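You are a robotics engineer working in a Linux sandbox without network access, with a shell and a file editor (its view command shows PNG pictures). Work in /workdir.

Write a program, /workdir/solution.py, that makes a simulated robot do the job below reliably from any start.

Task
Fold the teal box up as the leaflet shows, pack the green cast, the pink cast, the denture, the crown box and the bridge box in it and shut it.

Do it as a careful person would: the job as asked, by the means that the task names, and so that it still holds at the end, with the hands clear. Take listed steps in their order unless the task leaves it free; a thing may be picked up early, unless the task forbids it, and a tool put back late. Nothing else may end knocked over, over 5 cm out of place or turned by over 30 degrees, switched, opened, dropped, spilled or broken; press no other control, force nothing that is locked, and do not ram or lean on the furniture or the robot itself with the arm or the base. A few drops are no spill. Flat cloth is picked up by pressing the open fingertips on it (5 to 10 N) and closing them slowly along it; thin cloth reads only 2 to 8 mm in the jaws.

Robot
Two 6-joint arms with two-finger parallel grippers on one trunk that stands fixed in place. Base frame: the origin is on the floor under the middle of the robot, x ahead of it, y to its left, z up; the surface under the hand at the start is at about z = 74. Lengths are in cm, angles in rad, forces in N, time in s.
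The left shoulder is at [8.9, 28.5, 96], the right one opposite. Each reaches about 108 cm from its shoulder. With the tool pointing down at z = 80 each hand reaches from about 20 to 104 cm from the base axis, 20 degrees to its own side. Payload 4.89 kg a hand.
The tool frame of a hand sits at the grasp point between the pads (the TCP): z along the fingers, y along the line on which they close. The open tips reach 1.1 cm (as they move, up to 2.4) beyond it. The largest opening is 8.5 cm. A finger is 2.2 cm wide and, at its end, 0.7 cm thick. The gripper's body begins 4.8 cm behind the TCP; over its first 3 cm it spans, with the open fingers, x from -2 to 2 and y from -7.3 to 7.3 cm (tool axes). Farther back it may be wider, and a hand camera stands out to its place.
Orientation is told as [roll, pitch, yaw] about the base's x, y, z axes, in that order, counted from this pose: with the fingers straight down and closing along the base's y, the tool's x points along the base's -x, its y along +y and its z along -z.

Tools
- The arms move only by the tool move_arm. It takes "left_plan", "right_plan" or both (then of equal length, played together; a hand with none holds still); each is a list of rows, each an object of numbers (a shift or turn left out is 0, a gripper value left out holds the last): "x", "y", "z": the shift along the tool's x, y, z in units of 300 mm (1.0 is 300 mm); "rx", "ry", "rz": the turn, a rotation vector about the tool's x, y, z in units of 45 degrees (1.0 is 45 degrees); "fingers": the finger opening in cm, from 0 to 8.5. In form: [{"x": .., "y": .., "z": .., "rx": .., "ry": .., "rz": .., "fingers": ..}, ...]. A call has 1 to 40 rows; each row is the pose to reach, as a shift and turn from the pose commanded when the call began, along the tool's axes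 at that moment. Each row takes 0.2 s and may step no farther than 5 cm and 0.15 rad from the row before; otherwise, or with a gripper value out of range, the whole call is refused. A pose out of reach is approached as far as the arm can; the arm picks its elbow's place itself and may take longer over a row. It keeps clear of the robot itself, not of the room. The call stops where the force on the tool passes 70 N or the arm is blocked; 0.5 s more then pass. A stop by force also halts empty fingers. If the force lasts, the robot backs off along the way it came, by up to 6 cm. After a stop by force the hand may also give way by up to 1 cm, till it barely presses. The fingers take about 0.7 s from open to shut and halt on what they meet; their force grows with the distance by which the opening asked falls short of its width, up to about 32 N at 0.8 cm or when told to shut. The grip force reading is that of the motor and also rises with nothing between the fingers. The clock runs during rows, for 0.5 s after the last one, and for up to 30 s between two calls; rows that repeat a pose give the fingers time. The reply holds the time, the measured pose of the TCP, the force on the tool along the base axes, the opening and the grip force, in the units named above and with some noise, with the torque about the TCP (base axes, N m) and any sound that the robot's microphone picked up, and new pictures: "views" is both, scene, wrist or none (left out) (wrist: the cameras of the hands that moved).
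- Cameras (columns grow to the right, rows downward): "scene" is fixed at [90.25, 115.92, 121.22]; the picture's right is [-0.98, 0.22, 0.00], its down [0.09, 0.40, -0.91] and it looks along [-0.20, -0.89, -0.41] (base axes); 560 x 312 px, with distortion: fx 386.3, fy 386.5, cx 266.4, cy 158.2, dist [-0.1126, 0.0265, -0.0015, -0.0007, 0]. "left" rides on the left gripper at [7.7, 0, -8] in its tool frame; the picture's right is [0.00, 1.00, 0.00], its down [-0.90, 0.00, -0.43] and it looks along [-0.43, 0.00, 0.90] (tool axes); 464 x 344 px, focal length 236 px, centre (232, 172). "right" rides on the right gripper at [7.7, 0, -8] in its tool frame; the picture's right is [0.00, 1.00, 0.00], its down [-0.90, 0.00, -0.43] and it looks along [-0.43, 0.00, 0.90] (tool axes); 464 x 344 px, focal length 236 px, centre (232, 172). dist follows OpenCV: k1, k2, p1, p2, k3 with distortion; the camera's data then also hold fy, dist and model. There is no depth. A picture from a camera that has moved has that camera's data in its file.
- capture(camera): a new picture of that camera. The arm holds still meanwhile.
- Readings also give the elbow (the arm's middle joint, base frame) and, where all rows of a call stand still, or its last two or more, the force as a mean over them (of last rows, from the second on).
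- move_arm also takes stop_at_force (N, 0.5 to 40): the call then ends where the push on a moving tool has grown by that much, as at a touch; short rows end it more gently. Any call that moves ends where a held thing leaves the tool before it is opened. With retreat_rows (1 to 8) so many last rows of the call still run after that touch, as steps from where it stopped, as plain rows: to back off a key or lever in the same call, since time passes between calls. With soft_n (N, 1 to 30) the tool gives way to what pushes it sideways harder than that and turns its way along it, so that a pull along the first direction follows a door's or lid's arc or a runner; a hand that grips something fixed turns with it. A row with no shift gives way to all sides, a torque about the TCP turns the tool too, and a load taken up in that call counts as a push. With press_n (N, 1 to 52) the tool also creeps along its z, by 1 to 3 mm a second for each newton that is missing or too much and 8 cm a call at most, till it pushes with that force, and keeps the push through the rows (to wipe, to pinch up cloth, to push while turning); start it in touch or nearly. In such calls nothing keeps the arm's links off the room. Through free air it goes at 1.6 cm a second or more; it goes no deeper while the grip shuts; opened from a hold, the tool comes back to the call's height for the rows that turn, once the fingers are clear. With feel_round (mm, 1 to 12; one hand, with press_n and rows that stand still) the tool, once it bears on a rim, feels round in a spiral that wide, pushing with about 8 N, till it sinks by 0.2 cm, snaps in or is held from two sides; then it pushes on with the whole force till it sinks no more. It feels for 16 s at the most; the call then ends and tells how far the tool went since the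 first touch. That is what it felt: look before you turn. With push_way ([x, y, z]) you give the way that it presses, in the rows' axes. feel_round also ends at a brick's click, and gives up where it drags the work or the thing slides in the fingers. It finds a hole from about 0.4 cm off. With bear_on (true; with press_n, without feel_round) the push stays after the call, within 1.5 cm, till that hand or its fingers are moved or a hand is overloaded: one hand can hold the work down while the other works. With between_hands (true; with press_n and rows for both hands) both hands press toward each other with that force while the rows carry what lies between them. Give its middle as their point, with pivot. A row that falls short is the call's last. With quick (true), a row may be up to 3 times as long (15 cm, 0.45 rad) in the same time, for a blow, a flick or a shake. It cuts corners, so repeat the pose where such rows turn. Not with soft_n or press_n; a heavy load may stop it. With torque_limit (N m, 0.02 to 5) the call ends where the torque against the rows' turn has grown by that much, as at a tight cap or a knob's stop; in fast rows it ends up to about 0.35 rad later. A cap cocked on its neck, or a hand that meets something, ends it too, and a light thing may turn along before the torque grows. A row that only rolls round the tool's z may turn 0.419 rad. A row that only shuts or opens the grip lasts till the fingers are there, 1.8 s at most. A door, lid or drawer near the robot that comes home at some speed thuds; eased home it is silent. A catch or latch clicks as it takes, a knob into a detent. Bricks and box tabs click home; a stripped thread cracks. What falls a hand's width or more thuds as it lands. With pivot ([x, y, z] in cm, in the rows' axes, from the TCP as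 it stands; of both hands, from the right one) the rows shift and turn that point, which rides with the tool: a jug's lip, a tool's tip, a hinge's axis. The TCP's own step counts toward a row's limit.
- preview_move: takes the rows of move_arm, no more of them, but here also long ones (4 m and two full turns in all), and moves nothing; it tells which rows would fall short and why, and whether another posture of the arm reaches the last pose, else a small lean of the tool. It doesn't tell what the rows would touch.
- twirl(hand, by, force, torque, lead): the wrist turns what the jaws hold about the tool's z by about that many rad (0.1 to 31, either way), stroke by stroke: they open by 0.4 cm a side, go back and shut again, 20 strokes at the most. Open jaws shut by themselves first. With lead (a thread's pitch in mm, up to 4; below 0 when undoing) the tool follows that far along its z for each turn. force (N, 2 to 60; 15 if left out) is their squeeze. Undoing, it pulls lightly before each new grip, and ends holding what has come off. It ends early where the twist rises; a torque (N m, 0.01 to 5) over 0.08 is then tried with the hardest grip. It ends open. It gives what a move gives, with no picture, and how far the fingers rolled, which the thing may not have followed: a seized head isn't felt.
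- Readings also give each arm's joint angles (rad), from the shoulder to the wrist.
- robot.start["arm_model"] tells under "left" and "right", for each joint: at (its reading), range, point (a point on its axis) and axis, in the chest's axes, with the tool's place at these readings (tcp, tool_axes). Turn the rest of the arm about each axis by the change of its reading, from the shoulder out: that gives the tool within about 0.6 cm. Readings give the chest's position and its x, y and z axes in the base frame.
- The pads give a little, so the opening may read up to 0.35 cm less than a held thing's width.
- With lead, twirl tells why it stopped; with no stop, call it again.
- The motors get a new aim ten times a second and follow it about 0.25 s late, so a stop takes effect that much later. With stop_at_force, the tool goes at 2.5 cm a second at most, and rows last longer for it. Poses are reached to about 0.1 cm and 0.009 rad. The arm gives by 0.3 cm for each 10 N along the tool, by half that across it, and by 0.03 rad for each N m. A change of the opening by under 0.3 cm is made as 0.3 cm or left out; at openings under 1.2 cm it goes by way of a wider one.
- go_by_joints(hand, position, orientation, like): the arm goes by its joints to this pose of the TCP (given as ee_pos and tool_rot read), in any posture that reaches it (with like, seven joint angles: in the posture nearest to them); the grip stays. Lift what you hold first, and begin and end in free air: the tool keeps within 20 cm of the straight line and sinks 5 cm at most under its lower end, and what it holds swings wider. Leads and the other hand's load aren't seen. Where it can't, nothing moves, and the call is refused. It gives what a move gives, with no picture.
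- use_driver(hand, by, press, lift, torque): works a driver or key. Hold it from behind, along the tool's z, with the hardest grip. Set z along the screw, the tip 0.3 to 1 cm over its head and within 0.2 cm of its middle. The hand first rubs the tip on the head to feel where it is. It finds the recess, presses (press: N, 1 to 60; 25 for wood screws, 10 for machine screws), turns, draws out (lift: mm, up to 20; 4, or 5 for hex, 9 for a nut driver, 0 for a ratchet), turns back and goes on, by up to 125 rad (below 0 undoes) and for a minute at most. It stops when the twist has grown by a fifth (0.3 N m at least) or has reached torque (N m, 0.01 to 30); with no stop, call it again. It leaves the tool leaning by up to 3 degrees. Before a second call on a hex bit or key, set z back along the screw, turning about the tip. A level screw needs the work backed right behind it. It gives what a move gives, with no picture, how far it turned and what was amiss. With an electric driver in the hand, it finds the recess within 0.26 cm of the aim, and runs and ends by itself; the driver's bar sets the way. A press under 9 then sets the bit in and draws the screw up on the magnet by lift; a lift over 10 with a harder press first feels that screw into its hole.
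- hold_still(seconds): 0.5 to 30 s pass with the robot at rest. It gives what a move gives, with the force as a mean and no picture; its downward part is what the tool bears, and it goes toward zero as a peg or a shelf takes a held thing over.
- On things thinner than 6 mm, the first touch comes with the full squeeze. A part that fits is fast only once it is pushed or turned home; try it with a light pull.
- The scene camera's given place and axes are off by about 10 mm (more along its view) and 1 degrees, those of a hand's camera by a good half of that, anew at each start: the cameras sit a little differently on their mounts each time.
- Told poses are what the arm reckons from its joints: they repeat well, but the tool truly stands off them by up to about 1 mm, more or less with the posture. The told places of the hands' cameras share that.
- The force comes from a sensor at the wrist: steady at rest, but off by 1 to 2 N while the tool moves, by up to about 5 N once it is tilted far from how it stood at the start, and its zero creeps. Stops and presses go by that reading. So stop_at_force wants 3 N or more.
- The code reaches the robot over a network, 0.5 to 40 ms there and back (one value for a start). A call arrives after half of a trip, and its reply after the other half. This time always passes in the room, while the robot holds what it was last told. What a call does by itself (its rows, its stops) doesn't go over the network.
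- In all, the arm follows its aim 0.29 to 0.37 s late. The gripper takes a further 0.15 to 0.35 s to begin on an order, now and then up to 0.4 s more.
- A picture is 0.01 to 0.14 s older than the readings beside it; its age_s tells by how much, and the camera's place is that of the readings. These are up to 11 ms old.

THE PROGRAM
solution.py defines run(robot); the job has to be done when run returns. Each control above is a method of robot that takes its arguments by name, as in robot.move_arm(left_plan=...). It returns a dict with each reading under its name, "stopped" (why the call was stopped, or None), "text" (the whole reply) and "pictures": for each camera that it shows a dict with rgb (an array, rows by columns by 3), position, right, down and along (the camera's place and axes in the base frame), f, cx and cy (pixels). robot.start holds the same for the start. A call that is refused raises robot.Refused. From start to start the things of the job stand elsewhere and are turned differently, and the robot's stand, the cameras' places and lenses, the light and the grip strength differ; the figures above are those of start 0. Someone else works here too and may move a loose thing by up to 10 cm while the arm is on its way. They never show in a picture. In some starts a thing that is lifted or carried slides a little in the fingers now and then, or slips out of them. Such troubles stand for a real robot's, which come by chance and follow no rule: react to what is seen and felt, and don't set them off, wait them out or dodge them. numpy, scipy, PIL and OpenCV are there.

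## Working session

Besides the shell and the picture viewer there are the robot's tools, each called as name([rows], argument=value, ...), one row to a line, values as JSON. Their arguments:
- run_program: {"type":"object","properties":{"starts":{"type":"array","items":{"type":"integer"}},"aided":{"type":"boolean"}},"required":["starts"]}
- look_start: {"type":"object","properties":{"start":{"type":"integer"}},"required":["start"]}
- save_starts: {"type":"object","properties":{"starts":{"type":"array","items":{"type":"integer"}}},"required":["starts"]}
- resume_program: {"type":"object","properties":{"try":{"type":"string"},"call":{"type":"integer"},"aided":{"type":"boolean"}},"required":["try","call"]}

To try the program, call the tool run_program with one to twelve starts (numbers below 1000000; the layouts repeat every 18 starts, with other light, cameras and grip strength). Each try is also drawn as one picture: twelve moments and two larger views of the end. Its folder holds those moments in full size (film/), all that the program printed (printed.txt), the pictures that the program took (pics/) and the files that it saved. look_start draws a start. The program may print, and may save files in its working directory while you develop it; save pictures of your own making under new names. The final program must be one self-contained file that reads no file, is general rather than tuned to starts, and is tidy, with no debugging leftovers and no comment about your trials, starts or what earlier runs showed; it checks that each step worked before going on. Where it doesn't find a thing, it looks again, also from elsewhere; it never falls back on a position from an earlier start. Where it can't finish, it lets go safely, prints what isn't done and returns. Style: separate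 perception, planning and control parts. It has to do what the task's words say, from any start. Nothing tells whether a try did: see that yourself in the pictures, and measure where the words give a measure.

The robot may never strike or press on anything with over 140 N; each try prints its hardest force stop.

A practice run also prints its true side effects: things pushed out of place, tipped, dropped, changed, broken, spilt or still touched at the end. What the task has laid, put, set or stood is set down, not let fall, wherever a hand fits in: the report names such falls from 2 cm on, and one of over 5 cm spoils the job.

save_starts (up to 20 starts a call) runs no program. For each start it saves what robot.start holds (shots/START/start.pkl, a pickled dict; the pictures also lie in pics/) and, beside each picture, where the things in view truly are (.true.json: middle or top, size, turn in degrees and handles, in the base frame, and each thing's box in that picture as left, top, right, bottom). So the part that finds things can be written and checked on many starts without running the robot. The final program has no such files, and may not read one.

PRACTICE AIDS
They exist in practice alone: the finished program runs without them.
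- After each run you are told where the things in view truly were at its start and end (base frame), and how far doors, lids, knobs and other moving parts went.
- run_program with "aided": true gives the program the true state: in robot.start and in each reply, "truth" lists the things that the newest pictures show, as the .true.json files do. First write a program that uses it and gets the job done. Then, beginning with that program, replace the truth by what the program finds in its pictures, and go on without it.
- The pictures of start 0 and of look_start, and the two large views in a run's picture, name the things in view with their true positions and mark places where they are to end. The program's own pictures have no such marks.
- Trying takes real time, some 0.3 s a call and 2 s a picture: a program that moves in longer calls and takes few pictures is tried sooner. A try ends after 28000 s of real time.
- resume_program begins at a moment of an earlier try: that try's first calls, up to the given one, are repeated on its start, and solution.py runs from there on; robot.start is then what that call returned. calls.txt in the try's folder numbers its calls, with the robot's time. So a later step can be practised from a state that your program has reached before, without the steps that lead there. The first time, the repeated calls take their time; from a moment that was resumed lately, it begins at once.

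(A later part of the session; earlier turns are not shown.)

View /workdir/v/a.png

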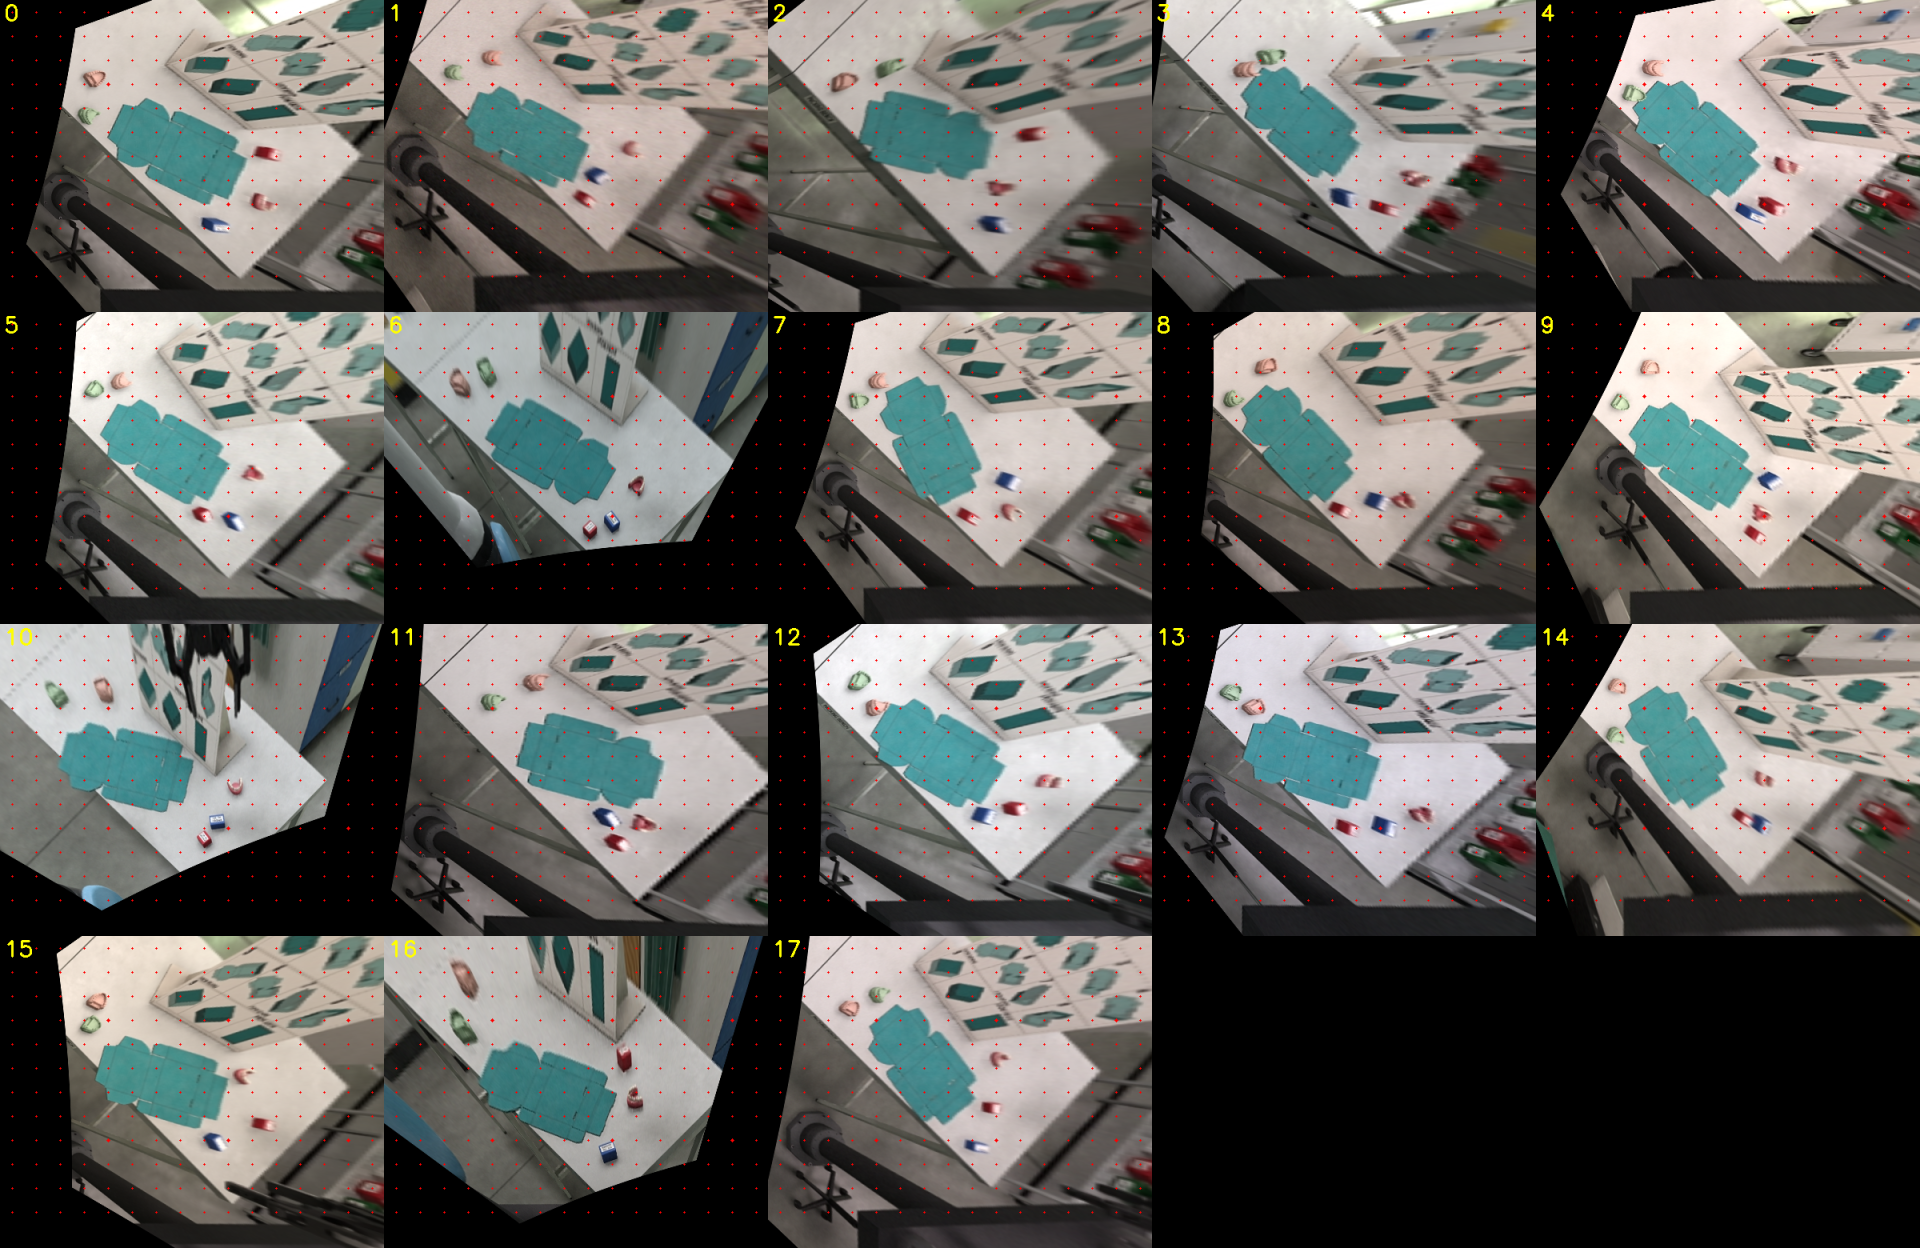

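```bash
cd /workdir
mkdir -p dev/src; cd dev/src; cat > a_geometry.py <<'E'
"""Fold a mailer box from its flat blank, pack five dental things in it and shut it.

Lengths are in cm, forces in N and angles in degrees unless a name says otherwise.
Poses are 4 x 4 matrices.  The box frame lies on the table under the middle of the box's floor,
with x toward its right side, y toward its lid and z up.
"""
from dataclasses import dataclass, field

import cv2
import numpy as np
from scipy.optimize import least_squares
from scipy.spatial.transform import Rotation

# ======================================================================================
# Geometry
# ======================================================================================

X, Y, Z = np.eye(3)
SIDE = {"left": -1, "right": 1}
OTHER = {"left": "right", "right": "left"}


class Failure(Exception):
    """A step did not work and could not be put right."""


def vec(*values):
    return np.array(values, float)


def unit(v):
    return np.asarray(v, float) / np.linalg.norm(v)


def sin(degrees):
    return np.sin(np.radians(degrees))


def cos(degrees):
    return np.cos(np.radians(degrees))


def wrap(degrees, period=360.0):
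    return (degrees + period / 2) % period - period / 2


def heading(degrees):
    return vec(cos(degrees), sin(degrees), 0)


def bearing(v):
    return np.degrees(np.arctan2(v[1], v[0]))


def turn(axis, degrees):
    return Rotation.from_rotvec(unit(axis) * np.radians(degrees)).as_matrix()


def pose(position=(0, 0, 0), rotation=None):
    matrix = np.eye(4)
    matrix[:3, 3] = position
    if rotation is not None:
        matrix[:3, :3] = rotation
    return matrix


def flat_pose(x, y, z, yaw):
    return pose((x, y, z), turn(Z, yaw))


def yaw_of(matrix):
    return bearing(matrix[:3, 0])


def inverse(matrix):
    return pose(-matrix[:3, :3].T @ matrix[:3, 3], matrix[:3, :3].T)


def apply(matrix, points):
    return np.asarray(points, float) @ matrix[:3, :3].T + matrix[:3, 3]


def shifted(matrix, shift):
    return pose(matrix[:3, 3] + shift, matrix[:3, :3])


def turn_about(point, axis, degrees):
    rotation = turn(axis, degrees)
    return pose(np.asarray(point, float) - rotation @ point, rotation)


def turn_between(a, b):
    """The rotation vector (rad, outer axes) that takes pose a's axes to pose b's."""
    return Rotation.from_matrix(b[:3, :3] @ a[:3, :3].T).as_rotvec()


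def blend(a, b, share):
    rotation = Rotation.from_rotvec(turn_between(a, b) * share).as_matrix() @ a[:3, :3]
    return pose(a[:3, 3] + (b[:3, 3] - a[:3, 3]) * share, rotation)


def steps(first, last, size):
    """Values from first to last, both included, at most size apart."""
    return np.linspace(first, last, int(np.ceil(abs(last - first) / size - 1e-9)) + 1)


# ---- The gripper ----

WIDE_OPEN = 8.5
FINGER_HALF_WIDTH = 1.1
PAD_THICKNESS = 0.7


def tip_reach(gap):
    """How far the fingertips reach beyond the TCP; they swing forward as they close."""
    return np.sqrt(5.75 ** 2 - (gap / 2 - 0.55) ** 2) - 3.3


def tool_axes(camera, lean=0.0, toward=None):
    """Fingers down, the camera on the given side, the wrist leaning toward a level direction."""
    x = unit(camera)
    upright = np.column_stack([x, np.cross(-Z, x), -Z])
    return turn(np.cross(Z, x if toward is None else toward), lean) @ upright


def tool_at(point, axes, local):
    """The tool pose that puts a point given in the tool frame at a place."""
    return pose(np.asarray(point, float) - axes @ np.asarray(local, float), axes)


def tips_at(point, axes, gap):
    return tool_at(point, axes, (0, 0, tip_reach(gap)))


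def tips_against(point, normal, axes, gap):
    """The tool pose in which the fingertips just touch a plane, their middle facing the point."""
    corners = np.array([(x * FINGER_HALF_WIDTH, y * (gap / 2 + back), -rise)
                        for x in (-1, 1) for y in (-1, 1)
                        for back, rise in ((PAD_THICKNESS, 0.0), (1.2, 0.7))])
    stand_off = np.max(-(corners @ axes.T) @ normal)
    return tips_at(np.asarray(point, float) + stand_off * normal, axes, gap)


# ---- The box ----

CARD = 0.3
SPRING_BACK = 16.5


@dataclass(frozen=True)
class Panel:
    """A piece of the blank: its outline and its crease, as they lie in the flat blank."""
    parent: str
    crease: tuple
    outward: tuple
    outline: tuple


def make_panels():
    def both_halves(half):
        return tuple(half) + tuple((-x, y) for x, y in reversed(half))

    panels = {
        "floor": Panel("", (0, 0), (0, 0), both_halves([(9.65, -8.15), (9.65, 8.15)])),
        "front wall": Panel("floor", (0, -8.15), (0, -1),
                            both_halves([(9.75, -13.7), (9.75, -8.15)])),
        "wall top": Panel("front wall", (0, -13.7), (0, -1),
                          both_halves([(9.3, -14.35), (9.3, -13.7)])),
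        "inner wall": Panel("wall top", (0, -14.35), (0, -1), both_halves(
            [(3.6, -19.5), (3.9, -19.8), (6.8, -19.8), (7.1, -19.5), (9.0, -19.5), (9.3, -14.35)])),
        "back wall": Panel("floor", (0, 8.15), (0, 1), both_halves([(9.55, 8.15), (9.55, 13.65)])),
        "lid": Panel("back wall", (0, 13.65), (0, 1), both_halves([(9.2, 13.65), (9.2, 28.85)])),
        "flap": Panel("lid", (0, 28.85), (0, 1), both_halves([(8.65, 28.85), (7.45, 33.4)])),
    }
    for name, s in SIDE.items():
        def mirrored(points):
            return tuple((s * x, y) for x, y in points)

        panels[f"{name} side"] = Panel("floor", (s * 9.65, 0), (s, 0), mirrored(
            [(9.65, -8.0), (15.05, -8.0), (15.05, 8.0), (9.65, 8.0)]))
        for end, e in (("front", -1), ("back", 1)):
            panels[f"{name} {end} ear"] = Panel(f"{name} side", (s * 12.4, e * 7.85), (0, e), mirrored(
                [(9.95, e * 7.85), (14.85, e * 7.85), (14.85, e * 11.8), (13.85, e * 13.75),
                 (9.95, e * 13.75)]))
        panels[f"{name} wing"] = Panel("lid", (s * 9.2, 21.3), (s, 0), mirrored(
            [(9.2, 14.25), (9.9, 14.4), (10.9, 15.05), (11.9, 16.15), (12.8, 17.7), (13.65, 19.5),
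             (13.65, 26.5), (9.2, 28.25)]))
    return panels


PANELS = make_panels()


def panel_pose(name, angles):
    """Where a panel's points of the flat blank go when the creases stand at these angles."""
    panel = PANELS[name]
    if not panel.parent:
        return np.eye(4)
    fold = turn_about(vec(*panel.crease, CARD / 2), np.cross(vec(*panel.outward, 0), Z),
                      angles.get(name, 0.0))
    return panel_pose(panel.parent, angles) @ fold
E
cat > d_control.py <<'E'
# ======================================================================================
# Control
# ======================================================================================

TOOL_DOWN = np.diag([-1.0, 1.0, -1.0])
FAST, SLOW, GENTLE = 4.5, 1.5, 0.6


class Hands:
    """Moves the two hands through absolute waypoints: (pose, finger gap), either may be None."""

    def __init__(self, robot):
        self.robot = robot
        self.reply = robot.start
        self.aim = {hand: self.where(hand) for hand in SIDE}
        self.gap = {hand: min(self.opening(hand), WIDE_OPEN) for hand in SIDE}

    def where(self, hand):
        rotation = Rotation.from_euler("xyz", self.reply[f"{hand}_tool_rot"]).as_matrix()
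        return pose(self.reply[f"{hand}_ee_pos"], rotation @ TOOL_DOWN)

    def force(self, hand):
        return np.array(self.reply[f"{hand}_force"], float)

    def opening(self, hand):
        return float(self.reply[f"{hand}_finger_gap"])

    def joints(self, hand):
        return np.array(self.reply[f"{hand}_joint angles"], float)

    def _sample(self, ways, step):
        """Cuts the hands' ways into rows that reach their n-th waypoints together."""
        rows = {hand: [] for hand in ways}
        now = {hand: (self.aim[hand], self.gap[hand]) for hand in ways}
        turn_step = min(0.14, 0.14 * step)
        for index in range(max(len(way) for way in ways.values())):
            goals, count = {}, 1
            for hand, way in ways.items():
                goal, gap = way[min(index, len(way) - 1)]
                goal = now[hand][0] if goal is None else goal
                goals[hand] = (goal, now[hand][1] if gap is None else gap)
                count = max(count, np.linalg.norm((goal - now[hand][0])[:3, 3]) / step,
                            np.linalg.norm(turn_between(now[hand][0], goal)) / turn_step)
            count = int(np.ceil(count - 1e-6))
            for hand, (goal, gap) in goals.items():
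                rows[hand] += [(blend(now[hand][0], goal, k / count), gap) for k in range(1, count + 1)]
            now = goals
        return rows

    def _plan(self, hand, rows):
        plan = []
        for goal, gap in rows:
            change = inverse(self.aim[hand]) @ goal
            values = [*change[:3, 3] / 30, *turn_between(np.eye(4), change) / (np.pi / 4), gap]
            plan.append(dict(zip(("x", "y", "z", "rx", "ry", "rz", "fingers"), map(float, values))))
        return plan

    def _call(self, rows, **options):
        plans = {f"{hand}_plan": self._plan(hand, part) for hand, part in rows.items()}
        self.reply = self.robot.move_arm(**plans, **options)
        for hand, part in rows.items():
            self.aim[hand], self.gap[hand] = part[-1]

    def _settle(self, hand, free):
        """Keeps the record of the commanded pose true; tells whether the hand arrived."""
        actual = self.where(hand)
        off = np.linalg.norm((actual - self.aim[hand])[:3, 3])
        askew = np.linalg.norm(turn_between(actual, self.aim[hand]))
        arrived = off < 1.2 and askew < 0.08 and not self.reply["stopped"]
        if not arrived:
            self.aim[hand] = actual
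        elif free:
            self.aim[hand] = blend(self.aim[hand], actual, 1.0 if off > 0.15 or askew > 0.012 else 0.3)
        return arrived

    def follow(self, ways, step=FAST, free=True, **options):
        """Runs the ways of one or both hands; tells whether they got to their ends."""
        rows = self._sample(ways, step)
        count = len(next(iter(rows.values())))
        for first in range(0, count, 40):
            self._call({hand: part[first:first + 40] for hand, part in rows.items()}, **options)
            if not all([self._settle(hand, free and first + 40 >= count) for hand in rows]):
                return False
        return True

    def move(self, hand, way, step=FAST, free=True, **options):
        if not self.follow({hand: way}, step, free, **options):
            raise Failure(f"the {hand} hand did not get through ({self.reply['stopped']})")

    def move_both(self, ways, step=FAST):
        if not self.follow(ways, step):
            raise Failure(f"the hands did not get through ({self.reply['stopped']})")

    def set_gap(self, hand, gap, free=True):
        self.move(hand, [(None, gap)] * 4, free=free)

    def press(self, hand, newtons, way=((None, None),) * 5, step=SLOW, **options):
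        """Presses straight down with a set force while the hand follows a way."""
        rows = self._sample({hand: list(way)}, step)[hand]
        for first in range(0, len(rows), 40):
            part = rows[first:first + 40]
            sunk = self.aim[hand][2, 3] - part[0][0][2, 3] if first else 0.0
            part = [(shifted(goal, sunk * Z), gap) for goal, gap in part]
            down = self.aim[hand][:3, :3].T @ -Z
            self._call({hand: part}, press_n=newtons, push_way=[float(v) for v in down], **options)
            if self.reply["stopped"]:
                self.aim[hand] = self.where(hand)
                raise Failure(f"the {hand} hand could not press ({self.reply['stopped']})")
            self.aim[hand] = shifted(self.aim[hand], Z * (
                self.where(hand)[2, 3] - 0.03 * newtons - self.aim[hand][2, 3]))

    def picture(self, camera):
        self.reply = self.robot.capture(camera=camera)
        return self.reply["pictures"][camera]
E
cd ..; cat > kin.py <<'E'
"""offline kinematics + collision check"""
import pickle,numpy as np,cv2
exec(open('/workdir/dev/src/a_geometry.py').read())
AM=pickle.load(open('/workdir/shots/0/start.pkl','rb'))['arm_model']
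IDX=[0,1,3,4,5,6]
def fk(h,q):
    m=AM[h]; T=pose((0,0,96)); Ts=[];ax=[];pt=[]
    for i in range(7):
        if i!=2:
            ax.append(T[:3,:3]@unit(m['axis'][i])); pt.append(apply(T,m['point'][i]))
            T=T@turn_about(np.array(m['point'][i]),m['axis'][i],np.degrees(q[i]-m['at'][i]))
    U,_,Vt=np.linalg.svd(np.array(m['tool_axes']).T)
    return T@pose(m['tcp'],U@Vt),np.array(ax),np.array(pt)
def ik(h,T,q):
    q=np.array(q,float)
    for it in range(60):
        F,ax,pt=fk(h,q); e=np.r_[(T-F)[:3,3],turn_between(F,T)*20]
        if np.linalg.norm(e)<1e-2: break
        J=np.vstack([np.cross(ax,F[:3,3]-pt).T,ax.T*20])
        dq=J.T@np.linalg.solve(J@J.T+0.5*np.eye(6),e); dq*=min(1,.3/np.abs(dq).max())
        q[IDX]+=dq; r=np.array(AM[h]['range']); q=np.clip(q,r[:,0],r[:,1])
    return q,np.linalg.norm(e)
def seg(a,b,r):
    n=int(np.linalg.norm(np.subtract(b,a))/(r*.5))+2
    return np.c_[np.linspace(a,b,n),np.full(n,r)]
def gripper_spheres(g):
    t=tip_reach(g); S=[]
    for s in(-1,1):
        for x in(-.6,.6):
            S.append(seg((x,s*(g/2+.4),t-.4),(x,s*(g/2+.4),t-3.6),.45))
            S.append(seg((x,s*(g/2+.8),t-1.1),(x,s*(g/2+.8),t-3.6),.45))
        k=6.0+ .3*g/8.5
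        for x in(-.7,.7): S.append(seg((x,s*(g/2+2.35),t-4.6),(x,s*(5.4+.11*g),-6.9-.1*g),.7))
        for x in(-1.35,1.35): S.append(seg((x,s*(g/2+.7),t-4.4),(x,s*1.3,-8.5),.6))
        S.append(seg((0,s*2,-7.5),(0,s*5.3,-7.5),1.3))
    S.append(seg((0,0,-11),(0,0,-16),3.9)); S.append(seg((0,-1.5,-7),(0,1.5,-7),2.1))
    S.append(seg((8,-.5,-8.4),(8,.5,-8.4),1.7)); S.append(seg((3.5,0,-10.3),(7,0,-8.8),.8))
    for y in(-1,1): S.append(seg((-4.3,y,-7.6),(-4.3,y,-9.4),1.1))
    return np.vstack(S)
def spheres(h,q,g):
    F,ax,pt=fk(h,q); G=gripper_spheres(g); G=np.c_[apply(F,G[:,:3]),G[:,3]]
    w3=F[:3,3]-F[:3,2]*24.2; n=unit(pt[4]-pt[3]); off=(pt[1]-pt[2])@n
    A=[seg(F[:3,3]-F[:3,2]*16,F[:3,3]-F[:3,2]*26,4),seg(w3,pt[4]-unit(w3-pt[4])*1.5,4),seg(pt[4],pt[3]-n*1.5,4),seg(pt[3],pt[2],4),seg(pt[2]+n*off,pt[1],5),seg(pt[2],pt[2]+n*off,6)]
    return G,np.vstack(A)
def dist(A,B): return (np.linalg.norm(A[:,None,:3]-B[None,:,:3],axis=2)-A[:,None,3]-B[None,:,3]).min()
def panel_dist(S,Tb,ang,name):
    P=apply(inverse(Tb@panel_pose(name,ang)),S[:,:3]); o=np.array(PANELS[name].outline,np.float32)
    d=np.array([max(0,-cv2.pointPolygonTest(o,(float(p[0]),float(p[1])),True)) for p in P])
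    return (np.hypot(d,np.maximum(0,abs(P[:,2]-.15)-.15))-S[:,3]).min()
def check(tag,Tb,ways,angs=None,q0=None,verbose=False):
    """ways: hand->list of (pose in box frame,gap)"""
    q={h:np.array(AM[h]['at']) for h in ways}; n=max(len(w) for w in ways.values())
    for h in ways:
        F=fk(h,q[h])[0]; T=Tb@ways[h][0][0]
        if q0 and h in q0: q[h]=q0[h]; F=fk(h,q[h])[0]
        for s in np.linspace(0,1,12): q[h],e=ik(h,blend(F,T,s),q[h])
    out=dict(arm=99,table=99,err=0); Q={h:[] for h in ways}; hits={}
    for i in range(n):
        S={}
        for h,w in ways.items():
            T,g=w[min(i,len(w)-1)]; q[h],e=ik(h,Tb@T,q[h]); Q[h].append(q[h]); out['err']=max(out['err'],e)
            G,A=spheres(h,q[h],g); S[h]=np.vstack([G,A])
            body=S[h][S[h][:,3]>.5]; out['table']=min(out['table'],(body[:,2]-body[:,3]).min()-74)
            if angs is not None:
                a=angs[min(i,len(angs)-1)] if isinstance(angs,list) else angs
                for nm in PANELS:
                    for part,SS in(('body',body[body[:,2]<110]),('finger',G[G[:,3]<.5])):
                        d=panel_dist(SS,Tb,a,nm)
                        if d<(.6 if part=='body' else .2) and d<hits.get((h,part,nm),(9,))[0]: hits[h,part,nm]=(round(d,2),i)
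        if len(S)==2: out['arm']=min(out['arm'],dist(S['left'],S['right']))
    np.set_printoptions(precision=2,suppress=True,linewidth=200)
    print(tag,{k:round(float(v),2) for k,v in out.items()},*[f"| {h[0]} elbow>{np.min(Q[h],0)[3]:.2f} j5 {np.min(Q[h],0)[5]:.2f}..{np.max(Q[h],0)[5]:.2f} j6 {np.min(Q[h],0)[6]:.2f}..{np.max(Q[h],0)[6]:.2f}" for h in Q])
    if hits: print('    ',{' '.join(k):(float(v[0]),v[1]) for k,v in hits.items()})
    return q
E
cat > src/c_planning.py <<'E'
# ======================================================================================
# Planning: ways of the hands, as lists of (tool pose in the box frame, finger gap)
# ======================================================================================

@dataclass(frozen=True)
class Edge:
    """A free edge of the flat blank at which a panel is picked up."""
    middle: tuple
    outward: tuple
    gap: float
    lift: float


def edge_pose(edge, first, second, lean=0.0):
    """Both fingertips beside an edge, each given as (way in past the edge, height)."""
    outward = vec(*edge.outward, 0)
    along = np.cross(-Z, outward)
    half = edge.gap / 2 + PAD_THICKNESS / 2
    a, b = (vec(*edge.middle, height) - inward * outward + s * half * along
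            for s, (inward, height) in ((1, first), (-1, second)))
    y = unit(a - b)
    z = tool_axes(outward, lean)[:, 2]
    z = unit(z - y * (z @ y))
    axes = np.column_stack([np.cross(y, z), y, z])
    return tool_at((a + b) / 2, axes, (-FINGER_HALF_WIDTH, 0, tip_reach(edge.gap))), edge.gap


def carry_panel(name, edge, angles, lean, overlap):
    """The fingers' sides bear a panel's edge; once it is steep, their tips push its outer face."""
    placed = panel_pose(name, angles)
    outward = vec(*edge.outward, 0)
    axes = tool_axes(outward, lean)
    corner = apply(placed, vec(*edge.middle, 0))
    down_the_face, normal = placed[:3, :3] @ -outward, placed[:3, :3] @ -Z
    if axes[:, 2] @ normal > 0 and normal[2] < 0:
        tip = corner + overlap * axes[:, 2]
    else:
        tip = corner + overlap * down_the_face
    return tool_at(tip, axes, (-FINGER_HALF_WIDTH, 0, tip_reach(edge.gap))), edge.gap


def side_edge(hand):
    return Edge((SIDE[hand] * 15.05, 0.0), (SIDE[hand], 0), WIDE_OPEN, 0.6)


FRONT_EDGE = Edge((0.0, -19.5), (0, -1), 5.0, 0.9)
WING_EDGE = Edge((-13.65, 23.0), (-1, 0), 4.6, 0.9)
SCOOP_LEAN = 30.0


def plan_hold(hand, x, y, lean=0.0, toward=None, gap=WIDE_OPEN):
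    """The fingertips on the box's floor."""
    axes = tool_axes(SIDE[hand] * X, lean, toward)
    return tips_against(vec(x, y, CARD), Z, axes, gap), gap


def plan_scoop(edge, bite):
    """One fingertip lifts the edge a little by friction; the other one gets under it."""
    clear = bite - 0.5
    return [edge_pose(edge, (bite + 0.02, edge.lift / 2), (clear, 0.0)),
            edge_pose(edge, (bite + 0.05, edge.lift), (clear, 0.0)),
            edge_pose(edge, (bite + 0.05, edge.lift), (clear, 0.0)),
            edge_pose(edge, (bite + 0.05, edge.lift), (bite + 0.05, 0.0)),
            edge_pose(edge, (bite + 0.05, edge.lift), (bite + 0.05, 0.0)),
            edge_pose(edge, (clear, edge.lift), (bite + 0.05, 0.0)),
            edge_pose(edge, (clear, 0.6), (bite + 0.15, 0.6), SCOOP_LEAN / 2),
            edge_pose(edge, (bite, 1.15), (bite + 0.35, 1.15), SCOOP_LEAN)]


def plan_side(hand, first, last):
    name, edge = f"{hand} side", side_edge(hand)
    return [carry_panel(name, edge, {name: a}, SCOOP_LEAN, np.interp(a, (20, 50), (0.7, 1.1)))
            for a in steps(first, last, 6)]


def plan_ear(hand, end, first, last, side_angle):
    """The shut fingers push an ear round its upright crease."""
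    s, e = SIDE[hand], -1 if end == "front" else 1
    name = f"{hand} {end} ear"
    way = []
    for angle in steps(first, last, 8):
        placed = panel_pose(name, {f"{hand} side": side_angle, name: angle})
        swing = np.interp(angle, (0, 105), (25, 100 if end == "front" else 65))
        axes = tool_axes(vec(s * cos(swing), e * sin(swing), 0), 15)
        point = apply(placed, vec(s * 11.5, e * 12.2, 0))
        way.append((tips_against(point, placed[:3, :3] @ -Z, axes, 0.0), 0.0))
    return way


def front_angles(total):
    """How the three creases of the front share a turn of the inner wall that is pushed at its end."""
    marks = (0, 33, 106, 120, 196, 270)
    return {"front wall": np.interp(total, marks, (0, 16.5, 90, 90, 90, 90)),
            "wall top": np.interp(total, marks, (0, 8.7, 8.5, 16, 90, 90)),
            "inner wall": np.interp(total, marks, (0, 7.8, 7.5, 14, 16, 90))}


def plan_front(first, last):
    """The fingers raise the front wall by the inner wall's edge and roll the inner wall over."""
    way = []
    for total in steps(first, last, 6):
        angles = front_angles(total)
        if total <= 100:
            way.append(carry_panel("inner wall", FRONT_EDGE, angles, SCOOP_LEAN,
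                                   np.interp(total, (20, 60), (1.0, 1.6))))
            continue
        placed = panel_pose("inner wall", angles)
        axes = tool_axes(-Y, np.interp(total, (120, 230), (SCOOP_LEAN, 0)))
        reach = np.interp(total, (100, 150, 200, 240), (18.45, 17.7, 18.0, 18.7))
        point = apply(placed, vec(0, -reach, 0))
        way.append((tips_against(point, placed[:3, :3] @ -Z, axes, FRONT_EDGE.gap), FRONT_EDGE.gap))
    return way
E
cat > chk1.py <<'E'
from kin import *
exec(open('src/c_planning.py').read())
Tb=flat_pose(55,6,74,-68)
for h in SIDE:
    o=OTHER[h]; e=side_edge(h)
    A={f'{o} side':88 if h=='right' else 0}
    check('scoop '+h,Tb,{h:plan_scoop(e,.3),o:[plan_hold(o,SIDE[o]*2,0)]})
    check('side '+h,Tb,{h:plan_side(h,20,106),o:[plan_hold(o,SIDE[o]*2,0)]},[{**A,f'{h} side':a} for a in steps(20,106,6)])
    A={'left side':88,'right side':88}
    for end,y in(('front',2),('back',-1.5)):
        check(end+' ear '+h,Tb,{h:plan_ear(h,end,-10,106,88),o:[plan_hold(o,SIDE[o]*4,y,10)]},[{**A,f'{h} {end} ear':a} for a in steps(-10,106,8)])
A={'left side':88,'right side':88,'left front ear':90,'right front ear':90}
check('front',Tb,{'right':plan_front(16,250),'left':[plan_hold('left',-3.5,6,25,unit([-1,1,0]),0)]},[{**A,**front_angles(a)} for a in steps(16,250,6)])
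W=plan_front(16,250)
for t,(T,g) in zip(steps(16,250,6),W): print(round(t),np.round(apply(T,(0,0,tip_reach(g)))[1:],2),end='; ')
E
python3 chk1.py
```

```text
scoop left {'arm': 7.02, 'table': 3.13, 'err': 0.0} | l elbow>2.25 j5 1.08..1.61 j6 -1.19..-0.93 | r elbow>1.61 j5 1.57..1.57 j6 -1.41..-1.41
side left {'arm': 6.12, 'table': 3.23, 'err': 0.01} | l elbow>2.35 j5 1.07..1.10 j6 -1.23..-1.08 | r elbow>1.61 j5 1.57..1.57 j6 -1.41..-1.41
     {'left finger left side': (0.05, 7), 'right finger floor': (-0.05, 15)}
front ear left {'arm': 5.09, 'table': 3.99, 'err': 0.01} | l elbow>2.14 j5 1.47..1.81 j6 -0.39..1.12 | r elbow>1.61 j5 1.40..1.40 j6 -1.50..-1.50
     {'right finger floor': (0.03, 0), 'left finger left front ear': (0.14, 12)}
back ear left {'arm': 7.15, 'table': 3.99, 'err': 0.01} | l elbow>1.73 j5 1.31..1.35 j6 -2.18..-1.61 | r elbow>1.73 j5 1.40..1.40 j6 -1.50..-1.50
     {'right finger floor': (0.03, 0), 'left finger left back ear': (0.14, 7)}
scoop right {'arm': 7.02, 'table': 3.14, 'err': 0.01} | r elbow>1.68 j5 1.07..1.58 j6 -1.89..-1.56 | l elbow>1.90 j5 1.57..1.57 j6 -0.80..-0.80
side right {'arm': 6.12, 'table': 3.23, 'err': 0.0} | r elbow>1.75 j5 1.05..1.06 j6 -1.85..-1.74 | l elbow>1.90 j5 1.57..1.57 j6 -0.80..-0.80
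     {'right finger right side': (0.05, 6), 'left finger floor': (-0.05, 0)}
front ear right {'arm': 5.09, 'table': 3.99, 'err': 0.0} | r elbow>2.06 j5 1.32..1.66 j6 -1.24..0.34 | l elbow>2.02 j5 1.43..1.43 j6 -0.90..-0.90
     {'left finger floor': (0.03, 0), 'right finger right front ear': (0.14, 12)}
back ear right {'arm': 7.14, 'table': 3.99, 'err': 0.01} | r elbow>1.06 j5 1.34..1.45 j6 -2.66..-2.08 | l elbow>2.08 j5 1.44..1.44 j6 -0.86..-0.86
     {'left finger floor': (0.03, 0), 'right finger right back ear': (0.14, 7)}
front {'arm': 4.4, 'table': 3.4, 'err': 0.01} | r elbow>1.70 j5 1.57..1.75 j6 0.21..0.32 | l elbow>1.83 j5 1.15..1.15 j6 -1.10..-1.10
     {'right finger inner wall': (-0.04, 24), 'left finger floor': (0.15, 0)}
16 [-19.73   0.92]; 22 [-19.49   1.75]; 28 [-19.15   2.5 ]; 34 [-18.73   3.26]; 40 [-18.13   4.23]; 46 [-17.43   5.14]; 52 [-16.63   5.97]; 58 [-15.73   6.72]; 64 [-14.89   7.37]; 70 [-14.04   7.94]; 76 [-13.14   8.41]; 82 [-12.19   8.78]; 88 [-11.21   9.06]; 94 [-10.21   9.23]; 100 [-9.19  9.29]; 106 [-7.83 10.45]; 112 [-7.32 10.28]; 118 [-6.83 10.05]; 124 [-6.38  9.78]; 130 [-5.96  9.45]; 136 [-5.59  9.08]; 142 [-5.28  8.68]; 148 [-5.02  8.25]; 154 [-4.74  7.83]; 160 [-4.47  7.4 ]; 166 [-4.29  7.06]; 172 [-4.15  6.74]; 178 [-4.03  6.4 ]; 184 [-3.94  6.05]; 190 [-3.87  5.68]; 196 [-3.84  5.3 ]; 202 [-3.82  4.96]; 208 [-3.79  4.6 ]; 214 [-3.81  4.21]; 220 [-3.86  3.82]; 226 [-3.96  3.41]; 232 [-4.11  3.01]; 238 [-4.3   2.61]; 244 [-4.57  2.29]; 250 [-4.9   2.02]; 
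```

```bash
cd /workdir && ls && ls dev dev/src runs && cat dev/src/a_geometry.py
```

```text
dev
leaf.py
mont.py
pics
runs
shots
solution.py
start0
tr.py
v
dev:
chk1.py
e1.py
e2.py
e3.py
e4.py
e5.py
e6.py
e7.py
kin.py
lib0.py
mg.py
rect.py
src
tabs.py

dev/src:
a_geometry.py
c_planning.py
d_control.py

runs:
002_start0
003_start0
004_start0
005_start0
006_start0
007_start0
008_start0
"""Fold a mailer box from its flat blank, pack five dental things in it and shut it.

Lengths are in cm, forces in N and angles in degrees unless a name says otherwise.
Poses are 4 x 4 matrices.  The box frame lies on the table under the middle of the box's floor,
with x toward its right side, y toward its lid and z up.
"""
from dataclasses import dataclass, field

import cv2
import numpy as np
from scipy.optimize import least_squares
from scipy.spatial.transform import Rotation

# ======================================================================================
# Geometry
# ======================================================================================

X, Y, Z = np.eye(3)
SIDE = {"left": -1, "right": 1}
OTHER = {"left": "right", "right": "left"}


class Failure(Exception):
    """A step did not work and could not be put right."""


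def vec(*values):
    return np.array(values, float)


def unit(v):
    return np.asarray(v, float) / np.linalg.norm(v)


def sin(degrees):
    return np.sin(np.radians(degrees))


def cos(degrees):
    return np.cos(np.radians(degrees))


def wrap(degrees, period=360.0):
    return (degrees + period / 2) % period - period / 2


def heading(degrees):
    return vec(cos(degrees), sin(degrees), 0)


def bearing(v):
    return np.degrees(np.arctan2(v[1], v[0]))


def turn(axis, degrees):
    return Rotation.from_rotvec(unit(axis) * np.radians(degrees)).as_matrix()


def pose(position=(0, 0, 0), rotation=None):
    matrix = np.eye(4)
    matrix[:3, 3] = position
    if rotation is not None:
        matrix[:3, :3] = rotation
    return matrix


def flat_pose(x, y, z, yaw):
    return pose((x, y, z), turn(Z, yaw))


def yaw_of(matrix):
    return bearing(matrix[:3, 0])


def inverse(matrix):
    return pose(-matrix[:3, :3].T @ matrix[:3, 3], matrix[:3, :3].T)


def apply(matrix, points):
    return np.asarray(points, float) @ matrix[:3, :3].T + matrix[:3, 3]


def shifted(matrix, shift):
    return pose(matrix[:3, 3] + shift, matrix[:3, :3])


def turn_about(point, axis, degrees):
    rotation = turn(axis, degrees)
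    return pose(np.asarray(point, float) - rotation @ point, rotation)


def turn_between(a, b):
    """The rotation vector (rad, outer axes) that takes pose a's axes to pose b's."""
    return Rotation.from_matrix(b[:3, :3] @ a[:3, :3].T).as_rotvec()


def blend(a, b, share):
    rotation = Rotation.from_rotvec(turn_between(a, b) * share).as_matrix() @ a[:3, :3]
    return pose(a[:3, 3] + (b[:3, 3] - a[:3, 3]) * share, rotation)


def steps(first, last, size):
    """Values from first to last, both included, at most size apart."""
    return np.linspace(first, last, int(np.ceil(abs(last - first) / size - 1e-9)) + 1)


# ---- The gripper ----

WIDE_OPEN = 8.5
FINGER_HALF_WIDTH = 1.1
PAD_THICKNESS = 0.7


def tip_reach(gap):
    """How far the fingertips reach beyond the TCP; they swing forward as they close."""
    return np.sqrt(5.75 ** 2 - (gap / 2 - 0.55) ** 2) - 3.3


def tool_axes(camera, lean=0.0, toward=None):
    """Fingers down, the camera on the given side, the wrist leaning toward a level direction."""
    x = unit(camera)
    upright = np.column_stack([x, np.cross(-Z, x), -Z])
    return turn(np.cross(Z, x if toward is None else toward), lean) @ upright


def tool_at(point, axes, local):
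    """The tool pose that puts a point given in the tool frame at a place."""
    return pose(np.asarray(point, float) - axes @ np.asarray(local, float), axes)


def tips_at(point, axes, gap):
    return tool_at(point, axes, (0, 0, tip_reach(gap)))


def tips_against(point, normal, axes, gap):
    """The tool pose in which the fingertips just touch a plane, their middle facing the point."""
    corners = np.array([(x * FINGER_HALF_WIDTH, y * (gap / 2 + back), -rise)
                        for x in (-1, 1) for y in (-1, 1)
                        for back, rise in ((PAD_THICKNESS, 0.0), (1.2, 0.7))])
    stand_off = np.max(-(corners @ axes.T) @ normal)
    return tips_at(np.asarray(point, float) + stand_off * normal, axes, gap)


# ---- The box ----

CARD = 0.3
SPRING_BACK = 16.5


@dataclass(frozen=True)
class Panel:
    """A piece of the blank: its outline and its crease, as they lie in the flat blank."""
    parent: str
    crease: tuple
    outward: tuple
    outline: tuple


def make_panels():
    def both_halves(half):
        return tuple(half) + tuple((-x, y) for x, y in reversed(half))

    panels = {
        "floor": Panel("", (0, 0), (0, 0), both_halves([(9.65, -8.15), (9.65, 8.15)])),
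        "front wall": Panel("floor", (0, -8.15), (0, -1),
                            both_halves([(9.75, -13.7), (9.75, -8.15)])),
        "wall top": Panel("front wall", (0, -13.7), (0, -1),
                          both_halves([(9.3, -14.35), (9.3, -13.7)])),
        "inner wall": Panel("wall top", (0, -14.35), (0, -1), both_halves(
            [(3.6, -19.5), (3.9, -19.8), (6.8, -19.8), (7.1, -19.5), (9.0, -19.5), (9.3, -14.35)])),
        "back wall": Panel("floor", (0, 8.15), (0, 1), both_halves([(9.55, 8.15), (9.55, 13.65)])),
        "lid": Panel("back wall", (0, 13.65), (0, 1), both_halves([(9.2, 13.65), (9.2, 28.85)])),
        "flap": Panel("lid", (0, 28.85), (0, 1), both_halves([(8.65, 28.85), (7.45, 33.4)])),
    }
    for name, s in SIDE.items():
        def mirrored(points):
            return tuple((s * x, y) for x, y in points)

        panels[f"{name} side"] = Panel("floor", (s * 9.65, 0), (s, 0), mirrored(
            [(9.65, -8.0), (15.05, -8.0), (15.05, 8.0), (9.65, 8.0)]))
        for end, e in (("front", -1), ("back", 1)):
            panels[f"{name} {end} ear"] = Panel(f"{name} side", (s * 12.4, e * 7.85), (0, e), mirrored(
                [(9.95, e * 7.85), (14.85, e * 7.85), (14.85, e * 11.8), (13.85, e * 13.75),
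                 (9.95, e * 13.75)]))
        panels[f"{name} wing"] = Panel("lid", (s * 9.2, 21.3), (s, 0), mirrored(
            [(9.2, 14.25), (9.9, 14.4), (10.9, 15.05), (11.9, 16.15), (12.8, 17.7), (13.65, 19.5),
             (13.65, 26.5), (9.2, 28.25)]))
    return panels


PANELS = make_panels()


def panel_pose(name, angles):
    """Where a panel's points of the flat blank go when the creases stand at these angles."""
    panel = PANELS[name]
    if not panel.parent:
        return np.eye(4)
    fold = turn_about(vec(*panel.crease, CARD / 2), np.cross(vec(*panel.outward, 0), Z),
                      angles.get(name, 0.0))
    return panel_pose(panel.parent, angles) @ fold
```

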